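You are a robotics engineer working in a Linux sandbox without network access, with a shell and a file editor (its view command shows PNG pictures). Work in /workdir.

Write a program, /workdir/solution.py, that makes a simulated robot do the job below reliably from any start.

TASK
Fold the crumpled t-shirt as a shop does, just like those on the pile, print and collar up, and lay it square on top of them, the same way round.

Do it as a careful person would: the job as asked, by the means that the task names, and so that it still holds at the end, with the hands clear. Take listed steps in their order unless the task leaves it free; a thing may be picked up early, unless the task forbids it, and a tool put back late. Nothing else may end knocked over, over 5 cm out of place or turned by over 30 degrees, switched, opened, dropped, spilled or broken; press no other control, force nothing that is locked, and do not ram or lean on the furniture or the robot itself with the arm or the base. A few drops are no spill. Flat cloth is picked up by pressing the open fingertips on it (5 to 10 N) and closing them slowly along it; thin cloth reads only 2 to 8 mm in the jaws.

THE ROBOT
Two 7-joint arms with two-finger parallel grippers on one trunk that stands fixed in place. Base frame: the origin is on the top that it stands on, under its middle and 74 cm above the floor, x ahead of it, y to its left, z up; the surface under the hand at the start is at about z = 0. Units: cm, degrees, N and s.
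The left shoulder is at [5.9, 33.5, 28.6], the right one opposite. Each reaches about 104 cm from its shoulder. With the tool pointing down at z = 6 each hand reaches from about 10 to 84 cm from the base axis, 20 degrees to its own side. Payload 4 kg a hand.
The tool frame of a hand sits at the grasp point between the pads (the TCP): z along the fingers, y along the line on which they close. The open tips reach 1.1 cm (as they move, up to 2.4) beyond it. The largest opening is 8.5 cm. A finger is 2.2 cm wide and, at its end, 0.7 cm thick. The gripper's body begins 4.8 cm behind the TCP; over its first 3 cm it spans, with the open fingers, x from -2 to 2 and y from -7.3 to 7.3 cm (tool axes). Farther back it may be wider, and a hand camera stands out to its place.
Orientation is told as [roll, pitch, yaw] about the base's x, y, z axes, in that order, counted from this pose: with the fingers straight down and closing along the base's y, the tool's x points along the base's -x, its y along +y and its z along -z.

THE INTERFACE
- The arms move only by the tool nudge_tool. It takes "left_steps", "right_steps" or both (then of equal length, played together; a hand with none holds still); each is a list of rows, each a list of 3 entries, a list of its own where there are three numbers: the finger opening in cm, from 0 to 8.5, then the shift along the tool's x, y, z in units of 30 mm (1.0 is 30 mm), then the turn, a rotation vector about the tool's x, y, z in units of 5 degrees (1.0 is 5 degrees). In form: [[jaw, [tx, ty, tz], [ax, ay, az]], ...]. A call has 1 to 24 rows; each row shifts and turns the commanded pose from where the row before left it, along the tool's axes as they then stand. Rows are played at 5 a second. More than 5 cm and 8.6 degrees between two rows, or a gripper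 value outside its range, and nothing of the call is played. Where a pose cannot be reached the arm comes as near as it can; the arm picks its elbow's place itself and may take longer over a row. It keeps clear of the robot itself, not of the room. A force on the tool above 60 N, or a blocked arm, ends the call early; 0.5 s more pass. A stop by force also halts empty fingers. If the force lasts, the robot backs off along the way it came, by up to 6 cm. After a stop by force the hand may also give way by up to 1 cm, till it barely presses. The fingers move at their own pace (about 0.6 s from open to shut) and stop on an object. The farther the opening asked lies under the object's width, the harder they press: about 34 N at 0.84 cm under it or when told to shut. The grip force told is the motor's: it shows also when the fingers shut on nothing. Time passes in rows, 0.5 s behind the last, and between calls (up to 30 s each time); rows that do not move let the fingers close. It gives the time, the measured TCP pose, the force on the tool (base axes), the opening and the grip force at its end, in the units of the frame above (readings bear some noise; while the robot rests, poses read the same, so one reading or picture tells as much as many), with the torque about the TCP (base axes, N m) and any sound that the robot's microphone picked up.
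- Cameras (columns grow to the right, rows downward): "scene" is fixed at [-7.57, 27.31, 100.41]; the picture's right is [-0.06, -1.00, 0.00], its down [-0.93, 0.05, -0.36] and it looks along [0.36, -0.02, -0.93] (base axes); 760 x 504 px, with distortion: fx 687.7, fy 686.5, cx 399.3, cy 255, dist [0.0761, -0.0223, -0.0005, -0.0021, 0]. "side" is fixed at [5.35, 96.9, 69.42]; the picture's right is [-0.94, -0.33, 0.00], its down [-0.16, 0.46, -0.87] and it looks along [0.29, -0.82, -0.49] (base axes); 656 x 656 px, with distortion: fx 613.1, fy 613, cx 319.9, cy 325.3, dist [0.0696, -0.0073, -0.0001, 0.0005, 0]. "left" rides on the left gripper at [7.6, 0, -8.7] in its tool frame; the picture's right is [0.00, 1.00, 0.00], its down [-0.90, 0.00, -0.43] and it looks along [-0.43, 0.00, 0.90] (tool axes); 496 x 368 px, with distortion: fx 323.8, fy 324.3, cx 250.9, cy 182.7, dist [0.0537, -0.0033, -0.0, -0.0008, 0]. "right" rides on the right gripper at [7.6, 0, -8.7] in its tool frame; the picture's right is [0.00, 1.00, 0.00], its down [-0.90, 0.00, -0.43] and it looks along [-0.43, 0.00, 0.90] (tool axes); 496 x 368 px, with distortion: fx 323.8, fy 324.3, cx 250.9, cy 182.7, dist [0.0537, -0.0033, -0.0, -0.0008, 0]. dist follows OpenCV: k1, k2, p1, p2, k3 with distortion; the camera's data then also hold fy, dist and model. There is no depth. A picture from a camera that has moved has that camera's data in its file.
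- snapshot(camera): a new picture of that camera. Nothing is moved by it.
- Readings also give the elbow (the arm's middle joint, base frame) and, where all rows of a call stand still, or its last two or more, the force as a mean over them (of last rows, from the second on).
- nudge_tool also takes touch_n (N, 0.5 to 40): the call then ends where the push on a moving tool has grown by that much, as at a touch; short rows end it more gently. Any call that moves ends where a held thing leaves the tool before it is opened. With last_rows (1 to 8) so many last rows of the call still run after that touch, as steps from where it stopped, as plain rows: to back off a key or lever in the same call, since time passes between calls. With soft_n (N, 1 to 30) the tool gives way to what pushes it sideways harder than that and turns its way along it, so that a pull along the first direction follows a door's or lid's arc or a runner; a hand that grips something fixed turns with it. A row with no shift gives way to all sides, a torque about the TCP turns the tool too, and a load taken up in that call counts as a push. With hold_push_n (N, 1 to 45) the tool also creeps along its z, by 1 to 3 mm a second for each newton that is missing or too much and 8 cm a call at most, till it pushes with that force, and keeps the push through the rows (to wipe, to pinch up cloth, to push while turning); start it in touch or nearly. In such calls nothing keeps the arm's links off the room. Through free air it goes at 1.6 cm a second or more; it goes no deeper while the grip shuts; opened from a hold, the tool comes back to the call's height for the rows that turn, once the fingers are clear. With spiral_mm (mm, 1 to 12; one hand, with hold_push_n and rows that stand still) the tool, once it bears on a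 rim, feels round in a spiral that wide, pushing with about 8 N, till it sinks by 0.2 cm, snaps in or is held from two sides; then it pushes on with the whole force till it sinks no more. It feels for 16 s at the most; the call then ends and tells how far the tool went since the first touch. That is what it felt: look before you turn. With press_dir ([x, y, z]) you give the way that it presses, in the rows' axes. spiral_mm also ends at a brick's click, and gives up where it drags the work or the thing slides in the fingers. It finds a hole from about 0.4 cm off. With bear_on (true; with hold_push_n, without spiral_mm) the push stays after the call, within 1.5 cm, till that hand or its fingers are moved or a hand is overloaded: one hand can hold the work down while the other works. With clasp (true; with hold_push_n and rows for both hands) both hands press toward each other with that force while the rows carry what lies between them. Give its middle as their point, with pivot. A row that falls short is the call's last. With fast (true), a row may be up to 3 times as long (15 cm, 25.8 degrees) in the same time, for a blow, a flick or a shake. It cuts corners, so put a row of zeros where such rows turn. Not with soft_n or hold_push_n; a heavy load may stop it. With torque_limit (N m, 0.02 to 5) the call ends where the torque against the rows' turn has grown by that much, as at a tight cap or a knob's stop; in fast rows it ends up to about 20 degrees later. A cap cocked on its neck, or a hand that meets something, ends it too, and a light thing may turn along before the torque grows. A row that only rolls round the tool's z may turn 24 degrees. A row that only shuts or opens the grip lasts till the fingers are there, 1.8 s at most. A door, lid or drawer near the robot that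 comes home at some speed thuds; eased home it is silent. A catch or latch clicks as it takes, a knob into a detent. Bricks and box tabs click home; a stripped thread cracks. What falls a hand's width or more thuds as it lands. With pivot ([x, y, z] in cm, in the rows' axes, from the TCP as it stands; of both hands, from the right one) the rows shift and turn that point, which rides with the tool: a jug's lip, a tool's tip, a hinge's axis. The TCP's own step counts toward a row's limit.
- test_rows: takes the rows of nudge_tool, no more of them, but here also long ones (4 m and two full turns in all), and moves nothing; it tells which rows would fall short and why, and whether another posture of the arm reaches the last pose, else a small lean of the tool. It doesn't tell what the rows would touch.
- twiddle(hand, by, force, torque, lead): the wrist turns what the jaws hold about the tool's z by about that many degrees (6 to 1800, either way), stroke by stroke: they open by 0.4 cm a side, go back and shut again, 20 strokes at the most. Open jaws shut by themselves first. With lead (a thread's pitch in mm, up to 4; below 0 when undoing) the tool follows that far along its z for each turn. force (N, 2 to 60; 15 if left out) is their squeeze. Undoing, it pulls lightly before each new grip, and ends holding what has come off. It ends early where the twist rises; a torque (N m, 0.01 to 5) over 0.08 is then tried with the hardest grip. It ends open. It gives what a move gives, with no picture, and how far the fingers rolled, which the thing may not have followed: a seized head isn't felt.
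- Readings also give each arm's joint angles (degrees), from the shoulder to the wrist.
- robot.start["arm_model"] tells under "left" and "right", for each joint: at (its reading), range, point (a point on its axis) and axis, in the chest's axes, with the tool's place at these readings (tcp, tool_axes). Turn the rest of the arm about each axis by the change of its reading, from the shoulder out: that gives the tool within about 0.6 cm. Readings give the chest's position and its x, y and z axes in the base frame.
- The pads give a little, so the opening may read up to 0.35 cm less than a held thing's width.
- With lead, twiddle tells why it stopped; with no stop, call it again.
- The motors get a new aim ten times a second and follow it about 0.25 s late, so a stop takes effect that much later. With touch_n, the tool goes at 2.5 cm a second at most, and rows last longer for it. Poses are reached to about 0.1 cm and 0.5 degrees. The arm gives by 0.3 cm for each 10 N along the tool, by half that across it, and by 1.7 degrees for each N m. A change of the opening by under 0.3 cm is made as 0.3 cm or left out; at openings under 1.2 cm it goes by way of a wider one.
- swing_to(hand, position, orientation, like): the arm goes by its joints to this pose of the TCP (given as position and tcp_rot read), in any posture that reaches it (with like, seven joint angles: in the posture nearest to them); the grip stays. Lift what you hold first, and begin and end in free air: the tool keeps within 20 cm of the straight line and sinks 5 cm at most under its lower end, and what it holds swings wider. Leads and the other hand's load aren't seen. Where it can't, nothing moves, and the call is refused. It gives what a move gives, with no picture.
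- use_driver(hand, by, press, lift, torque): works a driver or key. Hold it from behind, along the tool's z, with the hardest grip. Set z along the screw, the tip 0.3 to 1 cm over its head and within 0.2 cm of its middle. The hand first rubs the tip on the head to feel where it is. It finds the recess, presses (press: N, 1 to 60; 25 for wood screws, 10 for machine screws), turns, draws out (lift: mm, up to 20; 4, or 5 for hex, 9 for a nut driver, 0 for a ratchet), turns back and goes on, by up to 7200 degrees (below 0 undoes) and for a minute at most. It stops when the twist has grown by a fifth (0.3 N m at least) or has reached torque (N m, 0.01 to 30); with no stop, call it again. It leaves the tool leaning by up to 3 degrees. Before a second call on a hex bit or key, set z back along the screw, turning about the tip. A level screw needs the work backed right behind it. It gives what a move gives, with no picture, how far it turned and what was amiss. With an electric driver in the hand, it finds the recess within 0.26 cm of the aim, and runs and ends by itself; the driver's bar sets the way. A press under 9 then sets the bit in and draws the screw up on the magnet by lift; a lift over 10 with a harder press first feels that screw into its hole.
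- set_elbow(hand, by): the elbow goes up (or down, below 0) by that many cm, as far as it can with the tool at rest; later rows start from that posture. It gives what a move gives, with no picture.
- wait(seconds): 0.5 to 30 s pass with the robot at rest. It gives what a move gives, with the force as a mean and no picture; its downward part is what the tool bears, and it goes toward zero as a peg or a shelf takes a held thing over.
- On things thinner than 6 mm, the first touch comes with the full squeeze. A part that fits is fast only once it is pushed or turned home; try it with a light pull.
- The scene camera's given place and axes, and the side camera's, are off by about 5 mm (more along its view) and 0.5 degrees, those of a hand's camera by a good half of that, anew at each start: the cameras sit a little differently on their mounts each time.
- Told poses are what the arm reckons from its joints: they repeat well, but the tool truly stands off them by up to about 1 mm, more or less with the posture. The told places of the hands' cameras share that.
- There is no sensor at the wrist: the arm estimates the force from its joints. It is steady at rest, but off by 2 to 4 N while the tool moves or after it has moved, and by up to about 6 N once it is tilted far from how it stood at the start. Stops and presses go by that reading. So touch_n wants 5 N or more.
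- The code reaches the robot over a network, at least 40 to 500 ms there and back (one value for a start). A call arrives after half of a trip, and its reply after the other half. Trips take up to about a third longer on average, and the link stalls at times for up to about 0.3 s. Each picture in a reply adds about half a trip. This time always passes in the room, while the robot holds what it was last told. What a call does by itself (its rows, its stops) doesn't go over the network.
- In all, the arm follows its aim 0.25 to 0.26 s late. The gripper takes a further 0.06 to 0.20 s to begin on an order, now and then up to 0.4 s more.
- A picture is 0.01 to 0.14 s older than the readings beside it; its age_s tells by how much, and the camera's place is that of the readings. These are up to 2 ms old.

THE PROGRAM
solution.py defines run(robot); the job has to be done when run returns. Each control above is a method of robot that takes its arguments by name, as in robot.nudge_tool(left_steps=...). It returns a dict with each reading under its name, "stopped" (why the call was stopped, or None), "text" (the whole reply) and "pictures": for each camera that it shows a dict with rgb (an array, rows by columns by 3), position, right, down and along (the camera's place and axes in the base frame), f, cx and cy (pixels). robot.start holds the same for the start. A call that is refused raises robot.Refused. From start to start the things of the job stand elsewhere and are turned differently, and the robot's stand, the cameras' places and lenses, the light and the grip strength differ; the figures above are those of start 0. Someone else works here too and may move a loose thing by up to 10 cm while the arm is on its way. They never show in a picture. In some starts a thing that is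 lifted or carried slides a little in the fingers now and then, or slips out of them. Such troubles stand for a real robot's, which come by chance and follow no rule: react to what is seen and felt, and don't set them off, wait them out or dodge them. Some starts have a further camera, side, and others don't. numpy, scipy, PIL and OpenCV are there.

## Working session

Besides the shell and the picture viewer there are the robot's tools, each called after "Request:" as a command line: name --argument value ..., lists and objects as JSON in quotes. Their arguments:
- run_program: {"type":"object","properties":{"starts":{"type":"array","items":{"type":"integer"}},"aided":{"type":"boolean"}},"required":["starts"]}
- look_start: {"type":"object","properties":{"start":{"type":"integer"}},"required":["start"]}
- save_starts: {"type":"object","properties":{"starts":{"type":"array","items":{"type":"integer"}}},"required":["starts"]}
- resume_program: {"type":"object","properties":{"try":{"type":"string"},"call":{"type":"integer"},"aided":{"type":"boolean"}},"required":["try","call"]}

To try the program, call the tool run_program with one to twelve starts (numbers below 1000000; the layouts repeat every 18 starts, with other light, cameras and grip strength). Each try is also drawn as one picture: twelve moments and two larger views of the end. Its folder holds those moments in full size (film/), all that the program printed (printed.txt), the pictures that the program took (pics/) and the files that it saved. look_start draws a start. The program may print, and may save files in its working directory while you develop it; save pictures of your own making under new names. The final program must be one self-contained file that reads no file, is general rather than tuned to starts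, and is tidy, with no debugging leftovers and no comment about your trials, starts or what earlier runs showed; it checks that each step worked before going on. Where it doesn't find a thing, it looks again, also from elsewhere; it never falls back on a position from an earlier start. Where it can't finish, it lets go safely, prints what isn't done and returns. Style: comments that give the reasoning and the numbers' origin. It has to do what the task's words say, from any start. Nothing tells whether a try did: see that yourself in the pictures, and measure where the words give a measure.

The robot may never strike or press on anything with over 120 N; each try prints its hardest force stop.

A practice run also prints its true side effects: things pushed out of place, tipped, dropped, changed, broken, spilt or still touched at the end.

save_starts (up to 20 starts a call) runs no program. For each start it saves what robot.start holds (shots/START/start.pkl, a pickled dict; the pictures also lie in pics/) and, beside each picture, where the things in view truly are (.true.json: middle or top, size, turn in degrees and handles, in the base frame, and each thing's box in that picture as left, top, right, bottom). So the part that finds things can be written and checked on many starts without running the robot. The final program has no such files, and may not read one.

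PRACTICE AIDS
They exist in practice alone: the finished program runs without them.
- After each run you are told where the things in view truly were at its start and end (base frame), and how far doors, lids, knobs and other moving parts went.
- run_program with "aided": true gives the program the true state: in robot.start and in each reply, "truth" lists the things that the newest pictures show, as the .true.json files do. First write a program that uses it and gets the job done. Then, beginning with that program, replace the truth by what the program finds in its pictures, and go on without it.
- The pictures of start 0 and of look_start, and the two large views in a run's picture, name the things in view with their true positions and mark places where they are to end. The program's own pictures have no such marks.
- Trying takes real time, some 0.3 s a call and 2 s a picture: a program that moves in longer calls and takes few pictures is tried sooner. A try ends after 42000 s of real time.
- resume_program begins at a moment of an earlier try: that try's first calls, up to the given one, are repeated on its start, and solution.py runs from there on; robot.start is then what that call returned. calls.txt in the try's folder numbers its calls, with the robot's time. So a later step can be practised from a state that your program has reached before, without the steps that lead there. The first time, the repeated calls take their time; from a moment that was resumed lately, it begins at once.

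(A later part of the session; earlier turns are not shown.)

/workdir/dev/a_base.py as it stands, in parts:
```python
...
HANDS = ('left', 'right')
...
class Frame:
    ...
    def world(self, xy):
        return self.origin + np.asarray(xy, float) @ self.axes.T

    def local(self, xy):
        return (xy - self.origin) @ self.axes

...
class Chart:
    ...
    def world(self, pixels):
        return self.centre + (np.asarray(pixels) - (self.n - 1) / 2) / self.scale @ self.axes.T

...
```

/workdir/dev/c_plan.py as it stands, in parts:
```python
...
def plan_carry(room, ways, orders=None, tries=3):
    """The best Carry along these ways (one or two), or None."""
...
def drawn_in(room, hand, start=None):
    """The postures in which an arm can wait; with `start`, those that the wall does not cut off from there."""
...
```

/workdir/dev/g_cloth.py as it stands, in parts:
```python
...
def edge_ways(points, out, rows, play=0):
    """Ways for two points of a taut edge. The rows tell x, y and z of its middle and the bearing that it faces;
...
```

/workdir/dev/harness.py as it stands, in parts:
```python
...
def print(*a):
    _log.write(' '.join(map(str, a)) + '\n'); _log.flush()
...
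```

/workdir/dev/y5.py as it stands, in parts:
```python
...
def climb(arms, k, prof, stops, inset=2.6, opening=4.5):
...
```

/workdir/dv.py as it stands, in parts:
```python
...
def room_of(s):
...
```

View /workdir/view/a.png

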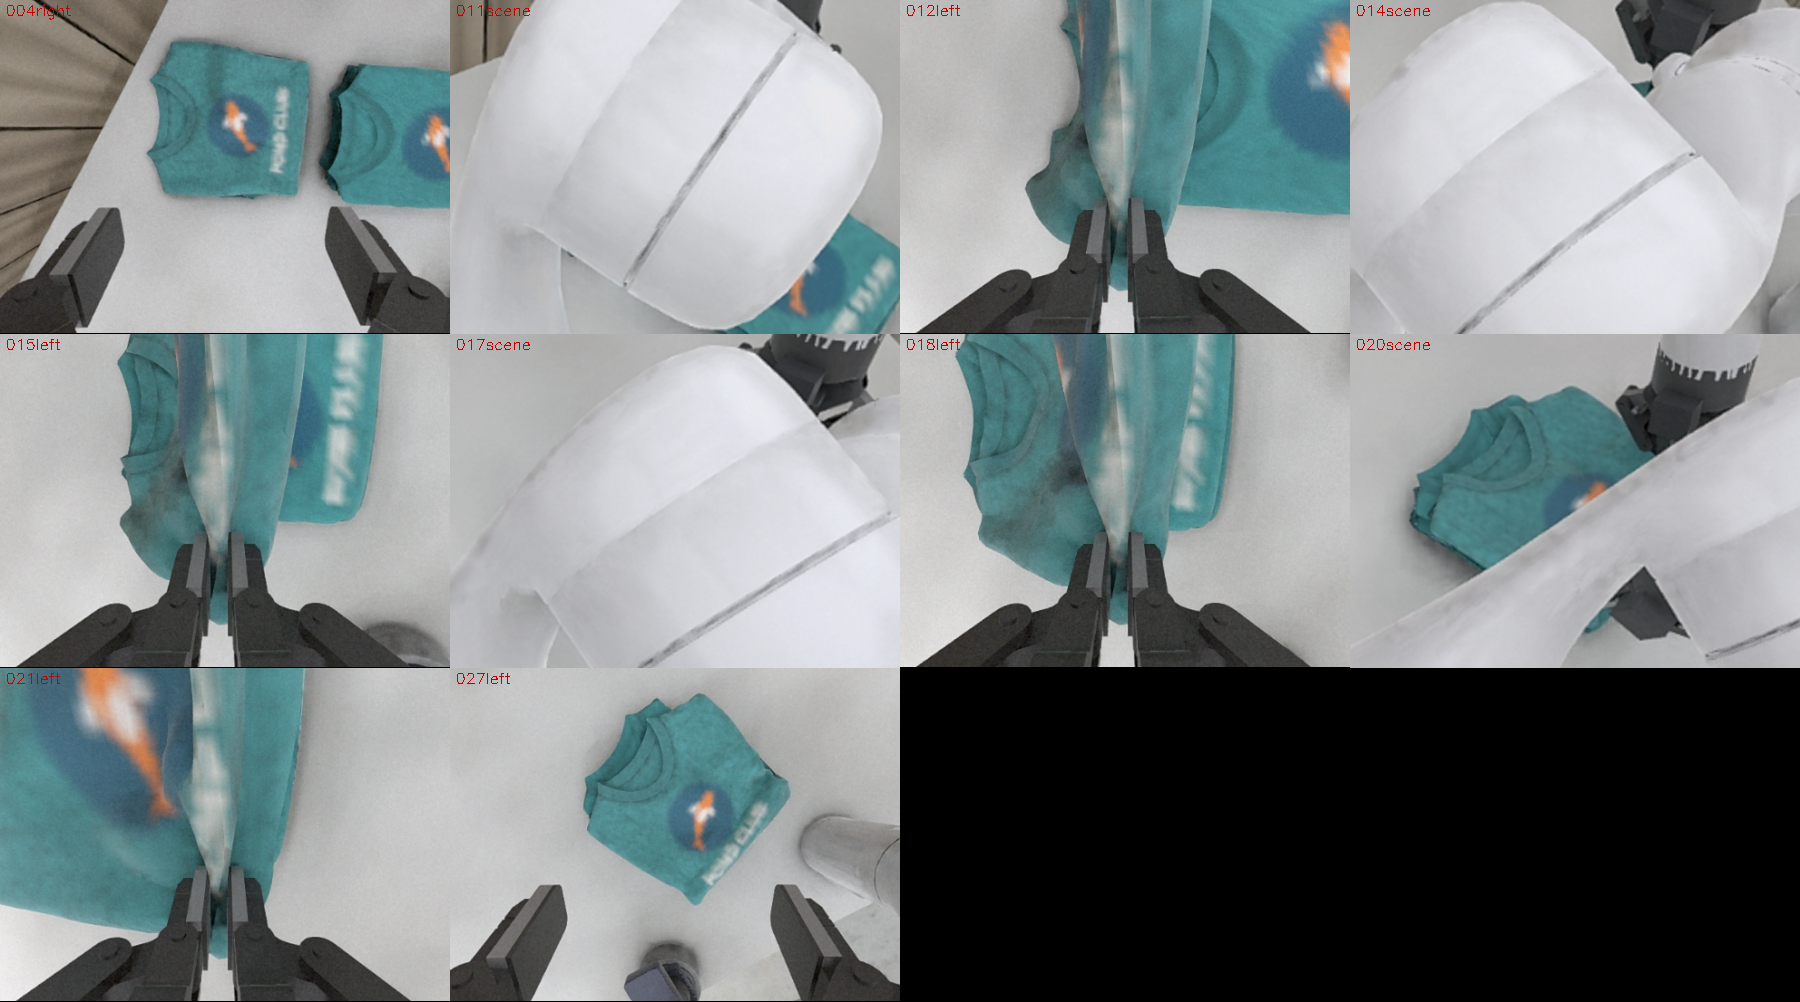

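```bash
cd /workdir
grep -A3 "nudge_tool" runs/022_start17/log.txt | grep -v "^--" | cut -c1-150 | sed 's/ q \[.*//' | sed -n '4,44p'; cat endview.py; python3 endview.py 022 17
```

```text
        truth [[41.6, -0.9, 0.1], [47.3, -11.0, 0.1], [50.0, -1.4, 0.1], [52.3, -4.8, 0.6]] [57.2, -0.5, 0.2] 0.31 3.4
   #9 nudge_tool {'left_steps': 7, 'right_steps': 7, 'hold_push_n': 7} t=326.4 real=634 
        left [38.16, -1.99, 3.32] [-0.4, 8.3, 116.2] F [-1.7, 0.9, 7.3] gap 0.72 23.6
        right [44.74, -14.89, 3.31] [-0.2, -15.9, 116.4] F [2.0, -0.3, 7.3] gap 0.8 22.7
        truth [[41.6, -0.9, 0.1], [47.3, -11.0, 0.1], [49.4, -1.8, 0.1], [51.6, -5.2, 0.7]] [56.0, -1.2, 0.2] 0.28 3.6
   #10 nudge_tool {'left_steps': 8, 'right_steps': 8} t=328.7 real=664 
        left [30.87, -4.45, 17.15] [-12.5, 15.5, 113.3] F [0.9, 1.7, -0.3] gap 0.68 22.2
        right [37.69, -17.63, 17.17] [8.2, -3.9, 114.7] F [1.2, 0.8, -1.3] gap 0.76 19.7
        truth [[39.2, -3.2, 0.8], [40.9, -16.0, 0.2], [38.4, -8.6, 3.4], [39.1, -10.7, 5.1]] [41.4, -7.9, 0.2] 0.17 17.2
   #13 nudge_tool {'left_steps': 6, 'right_steps': 6} t=330.9 real=693 
        left [20.0, -9.51, 20.77] [-12.6, 15.5, 113.2] F [0.4, 1.6, 0.5] gap 0.68 22.4
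        right [26.97, -22.59, 21.05] [8.4, -3.6, 114.8] F [0.7, 0.9, -0.5] gap 0.76 19.6
        truth [[30.4, -8.7, 7.1], [35.2, -20.3, 7.3], [28.1, -13.8, 7.4], [28.1, -16.0, 8.8]] [32.7, -12.6, 7.0] 0.2 20.9
   #16 nudge_tool {'left_steps': 2, 'right_steps': 2} t=332.2 real=712 
        left [16.47, -11.27, 17.85] [-12.9, 15.8, 113.2] F [0.1, 1.3, 0.7] gap 0.68 22.1
        right [23.47, -24.26, 17.99] [8.1, -3.9, 114.7] F [1.3, 0.2, -1.2] gap 0.76 20.1
        truth [[29.4, -9.1, 7.1], [34.3, -20.7, 7.3], [26.9, -14.2, 6.8], [26.6, -16.8, 7.3]] [31.9, -13.0, 7.0] 0.23 18.0
   #19 nudge_tool {'left_steps': 4, 'right_steps': 4} t=333.9 real=738 
        left [13.51, -12.89, 10.33] [-16.5, 7.5, 114.1] F [-0.2, 0.7, 0.1] gap 0.68 22.4
        right [20.83, -25.62, 10.39] [16.5, -7.6, 114.0] F [2.0, -0.2, 0.9] gap 0.76 20.1
        truth [[29.3, -9.1, 7.1], [34.2, -21.0, 7.3], [26.9, -14.2, 6.8], [26.5, -16.8, 7.1]] [31.9, -13.0, 7.0] 0.28 10.3
   #22 nudge_tool {'left_steps': 1, 'right_steps': 1} t=335.4 real=761 
        left [13.52, -12.89, 10.37] [-16.4, 7.5, 114.1] F [-0.2, 0.9, -0.1] gap 2.4 0.0
        right [20.82, -25.62, 10.4] [16.4, -7.5, 114.0] F [1.8, -0.5, 0.2] gap 2.44 0.0
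        truth [[29.3, -9.1, 7.1], [34.2, -21.0, 7.3], [26.9, -14.2, 6.8], [26.6, -16.8, 7.1]] [31.9, -13.0, 7.0] 0.29 10.3
   #23 nudge_tool {'left_steps': 2, 'right_steps': 2} t=336.4 real=771 
        left [11.94, -13.32, 16.36] [-16.4, 7.6, 114.1] F [1.1, 1.8, 1.1] gap 2.4 0.1
        right [20.47, -26.03, 16.27] [16.2, -7.5, 114.0] F [0.1, -1.5, -0.6] gap 2.44 0.1
        truth [[29.3, -9.1, 7.1], [34.2, -21.0, 7.3], [26.9, -14.2, 6.8], [26.5, -16.8, 7.1]] [31.9, -13.0, 7.0] 0.29 10.2
   #26 nudge_tool {'left_steps': 1} t=344.9 real=779 
        left [21.54, -13.12, 35.62] [0.2, 17.3, 150.2] F [0.9, 1.9, -0.8] gap 8.53 0.2
        truth [[29.3, -9.1, 7.1], [34.2, -21.0, 7.3], [26.9, -14.2, 6.8], [26.5, -16.8, 7.1]] [31.9, -13.0, 7.0] 0.29 10.2
   #27 snapshot {'camera': 'left'} t=None real=779 
# endview.py RUN START...: last picture from above with the pile's shirts' true boxes
from dv import *
import sys
ims=[]
for s in sys.argv[2:]:
    c=loadcam(sorted(glob.glob(f'runs/{sys.argv[1]}_start{s}/cam*.pkl'))[-1]); P=sorted([t for t in c['truth'] if 'folded' in t['name']],key=lambda t:-t['centre'][2]); t=[t for t in c['truth'] if 'neck' in t][0]
    ch=Chart(P[0]['centre'][:2],18,20,P[0]['yaw']); im=ch.warp(c,7.5,c['rgb'])[0]; im=(255*(im.clip(0,255)/255)**.75).astype(np.uint8).copy()
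    for p,col in zip(P,((255,0,0),(255,160,0),(255,255,0))):
        cv2.polylines(im,[ch.pixel(p['centre'][:2]+np.array([(-1,-1),(1,-1),(1,1),(-1,1)])*(9.45,11.45)@turn2(p['yaw']).T).astype(np.int32)],True,col,1)
    print(s,'corners',((np.array(t['corners'])[:,:2]-P[0]['centre'][:2])@turn2(P[0]['yaw'])).round(1).tolist(),'top',t['top_z'])
    ims.append(im[::-1])
tile(ims,min(4,len(ims)),'view/a.png')
17 corners [[-10.3, 6.5], [-9.8, -11.4], [9.5, -12.5], [12.1, 4.4]] top 10.2
```

View /workdir/view/a.png

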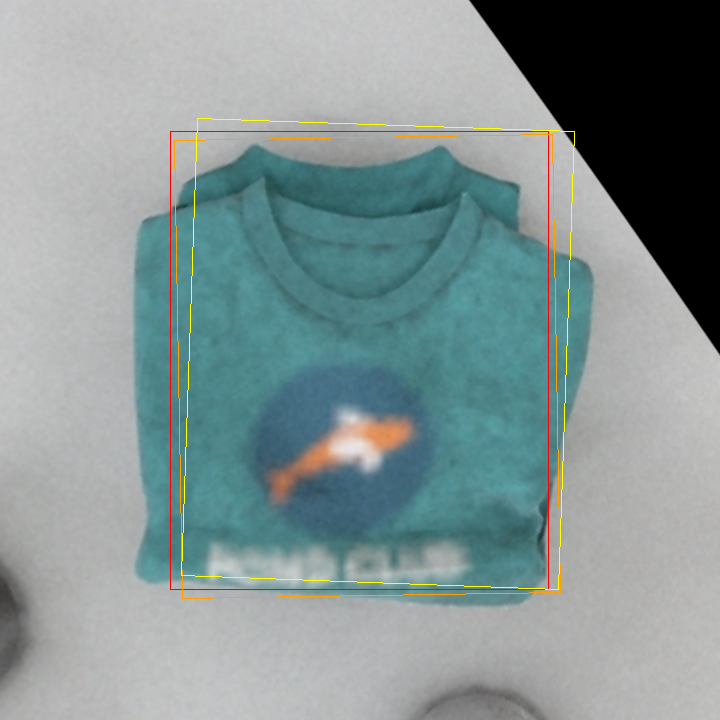

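```bash
cd /workdir
cat > t_k.py <<'E'
from dv import *
import sys
def note(*a): pass
for s in map(int,sys.argv[1:]):
    room,_=room_of(s); room.waiting={h:drawn_in(room,h) for h in HANDS}; pile=room.pile; out=[]; o=pile.collar+180
    for dx in (0,6,12,21):
        side=np.sign(pile.local(np.array([20.,0]))[0])
        for last in (7,3,2):
            prof=[(side*dx,16.5,.8),(side*dx,17,4),(side*dx*.9,16,8.5),(side*dx*.2,15,11)]+[(0,y,6.2+z) for y,z in [(10,9),(4,11),(-2,12.5),(-5.5,9.5),(-7.8,5),(-8.4,2.8),(-8.4,2)][:last]]
            rows=[[*pile.world((x,y)),z,o] for x,y,z in prof]; t0=time.time()
            c=plan_carry(room,edge_ways(pile.world([(side*dx-6.8,16.5),(side*dx+6.8,16.5)]),o,rows,play=15),tries=6)
            if c: break
        out.append('dx %d: %s'%(dx,c and 'n%d strain %.1f slack %.1f %s'%(last,c.strain,c.slack,[t.leans[[0,-1]].round().astype(int).tolist() for t in c.tracks])))
        if c and last==7: break
    print(s,pile.centre.round(),round(pile.collar),' | '.join(out),flush=True)
E
export OMP_NUM_THREADS=1; (python3 t_k.py 0 1 2 3 4 5 6 7 8 > /tmp/k1.txt &  python3 t_k.py 9 10 11 12 13 14 15 16 17 > /tmp/k2.txt; wait); cat /tmp/k1.txt /tmp/k2.txt
```

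```text
0 [ 20. -14.] -18 dx 0: n7 strain 5.0 slack 0.7 [[[0, 0], [9, 18]], [[-1, -16], [0, 18]]]
1 [ 36. -45.] 11 dx 0: n7 strain 4.8 slack 0.7 [[[2, 32], [-9, 18]], [[0, 0], [-9, 0]]]
2 [ 16. -53.] -3 dx 0: n3 strain 16.7 slack 0.7 [[[12, 38], [45, 36]], [[0, 0], [-9, 0]]] | dx 6: n3 strain 9.2 slack 0.2 [[[1, 24], [27, 27]], [[0, 0], [-9, 0]]] | dx 12: n3 strain 8.5 slack 0.2 [[[1, 16], [27, 27]], [[2, -8], [-9, 0]]] | dx 21: n3 strain 8.3 slack 0.2 [[[0, 8], [27, 27]], [[-1, -16], [-9, 0]]]
3 [ 29. -36.] 34 dx 0: n7 strain 8.0 slack 0.8 [[[-3, 8], [18, 27]], [[12, -10], [0, -9]]]
4 [ 18. -52.] -15 dx 0: n7 strain 19.1 slack 0.7 [[[12, 46], [54, 27]], [[0, 0], [-27, 0]]]
5 [ 28. -26.] -8 dx 0: n7 strain 6.0 slack 0.7 [[[3, 7], [-9, 9]], [[0, 0], [27, 0]]]
6 [ 28. -33.] 20 dx 0: n7 strain 4.9 slack 0.7 [[[-1, 8], [0, 18]], [[0, 0], [0, -18]]]
7 [ 28. -14.] -34 dx 0: n7 strain 2.7 slack 0.7 [[[6, 5], [0, 18]], [[0, 0], [0, 9]]]
8 [ 41. -28.] 75 dx 0: n7 strain 3.1 slack 0.7 [[[0, 0], [-9, 9]], [[8, 0], [0, -9]]]
9 [ 27. -42.] 14 dx 0: n7 strain 6.4 slack 0.7 [[[0, 16], [18, 9]], [[0, 0], [0, -9]]]
10 [ 36. -43.] 64 dx 0: n7 strain 6.0 slack 0.7 [[[0, 0], [0, 27]], [[8, -2], [0, -9]]]
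11 [ 52. -43.] 68 dx 0: n7 strain 7.2 slack 0.8 [[[-13, 10], [-27, 27]], [[8, -1], [-9, -9]]]
12 [ 26. -39.] 9 dx 0: n7 strain 6.7 slack 0.7 [[[1, 8], [18, 18]], [[0, 0], [0, -18]]]
13 [ 38. -44.] 56 dx 0: n7 strain 6.3 slack 0.6 [[[-8, 3], [0, 27]], [[0, 0], [0, -9]]]
14 [ 1. 52.] 164 dx 0: None | dx 6: None | dx 12: None | dx 21: None
15 [ 16. -60.] -18 dx 0: None | dx 6: n7 strain 13.5 slack 0.7 [[[2, 40], [27, 36]], [[0, 0], [-9, 0]]]
16 [ 38. -35.] 78 dx 0: n7 strain 4.4 slack 0.7 [[[0, 0], [0, 18]], [[8, 0], [0, -9]]]
17 [ 26. -15.] 25 dx 0: n7 strain 4.9 slack 0.8 [[[-1, 8], [-9, 0]], [[10, -12], [18, 0]]]
```

```bash
cd /workdir
cat sheet.py dig.sh; ls runs | grep ^016; python3 sheet.py 016 $(ls runs | grep ^016 | sed 's/.*start//'); for s in $(ls runs | grep ^016); do echo $s $(grep "^VARIANT" runs/$s/log.txt | cut -c9-40) $(grep "^LAY\|^TUCK\|^TOW\|^held F" runs/$s/log.txt | awk '{ if ($1=="LAY") {f=($0 ~ /flip True/)?"F":""; printf "%s%s ", $2, f} else printf "%s ", $1}'); done
```

```text
# sheet.py run starts... : top views of every sighting
from dv import *
import sys,re
run=sys.argv[1]; rows=[]
for s in sys.argv[2:]:
    d=f'runs/{run}_start{s}'; last=None; row=[]
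    for line in open(d+'/log.txt'):
        m=re.match(r'\s+#(\d+) snapshot',line)
        if m: last=int(m.group(1))
        if line.startswith('SEE'):
            c=loadcam(f'{d}/cam{last:03d}.pkl'); T=[t for t in c['truth'] if 'neck' in t]
            if not T: continue
            t=T[0]; ch=Chart(t["centre"][:2],30,3.6,-90); im=ch.warp(c,.5,c['rgb'])[0][::-1].clip(0,255).astype(np.uint8).copy()
            for k,p in zip('hHsSn',t['own_corners']+[t['neck']]):
                u,v=ch.pixel(p[:2]); cv2.putText(im,k,(int(u)-4,ch.n-int(v)+4),0,.45,(255,0,0),1)
            cv2.putText(im,f"{s}: {line.split()[1]} {t['lies_open']}",(3,14),0,.5,(255,255,0),1); row.append(im)
    rows.append(row)
n=max(map(len,rows)); tile([im for r in rows for im in r+[r[0]*0]*(n-len(r))],n,'view/a.png')
#!/bin/bash
r=$1; shift
for s in "$@"; do echo == $s $(grep -o 'real=[0-9]*' runs/${r}_start$s/log.txt | tail -1); grep -v '^   \|^SEE end\|^held True\|^  File\|^Traceb\|^$' runs/${r}_start$s/log.txt | sed 's/np.float64//g; s/\[[01]\.[0-9]*, \[\[.*//; s/\(FOLD?.*skew [0-9.]*\).*/\1/; s/strain/st/; s/slack/sl/; s/.left./L/; s/.right./R/' | cut -c1-150 | awk '/^SEE/{printf "\n"} {printf "%s | ", $0} END{print ""}'; done
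016_start1
016_start12
016_start13
016_start17
016_start2
016_start3
016_start5
016_start7
016_start1 1 {'side': 'tip', 'fold': 8.5} tip pairF sideF apexF sideF sideF sideF sideF fold TUCK
016_start12 12 {'side': 'shoulder', 'fold': tip pairF side side side fold TUCK TOW
016_start13 13 {'side': 'tip', 'fold': 8.5} tip pair side sideF sideF fold
016_start17 17 {'side': 'mid', 'fold': 8.5} tip pairF sideF fold TUCK TOW
016_start2 2 {'side': 'mid', 'fold': 8.5} tip pairF apexF sideF sideF apex sideF sideF side tip
016_start3 3 {'side': 'shoulder', 'fold': 8 tip pairF side apexF sideF sideF sideF held tip pairF sideF
016_start5 5 {'side': 'mid', 'fold': 8.5} tip pair sideF side fold TUCK TOW
016_start7 7 {'side': 'tip', 'fold': 8.5} tip pairF tip pair side
```

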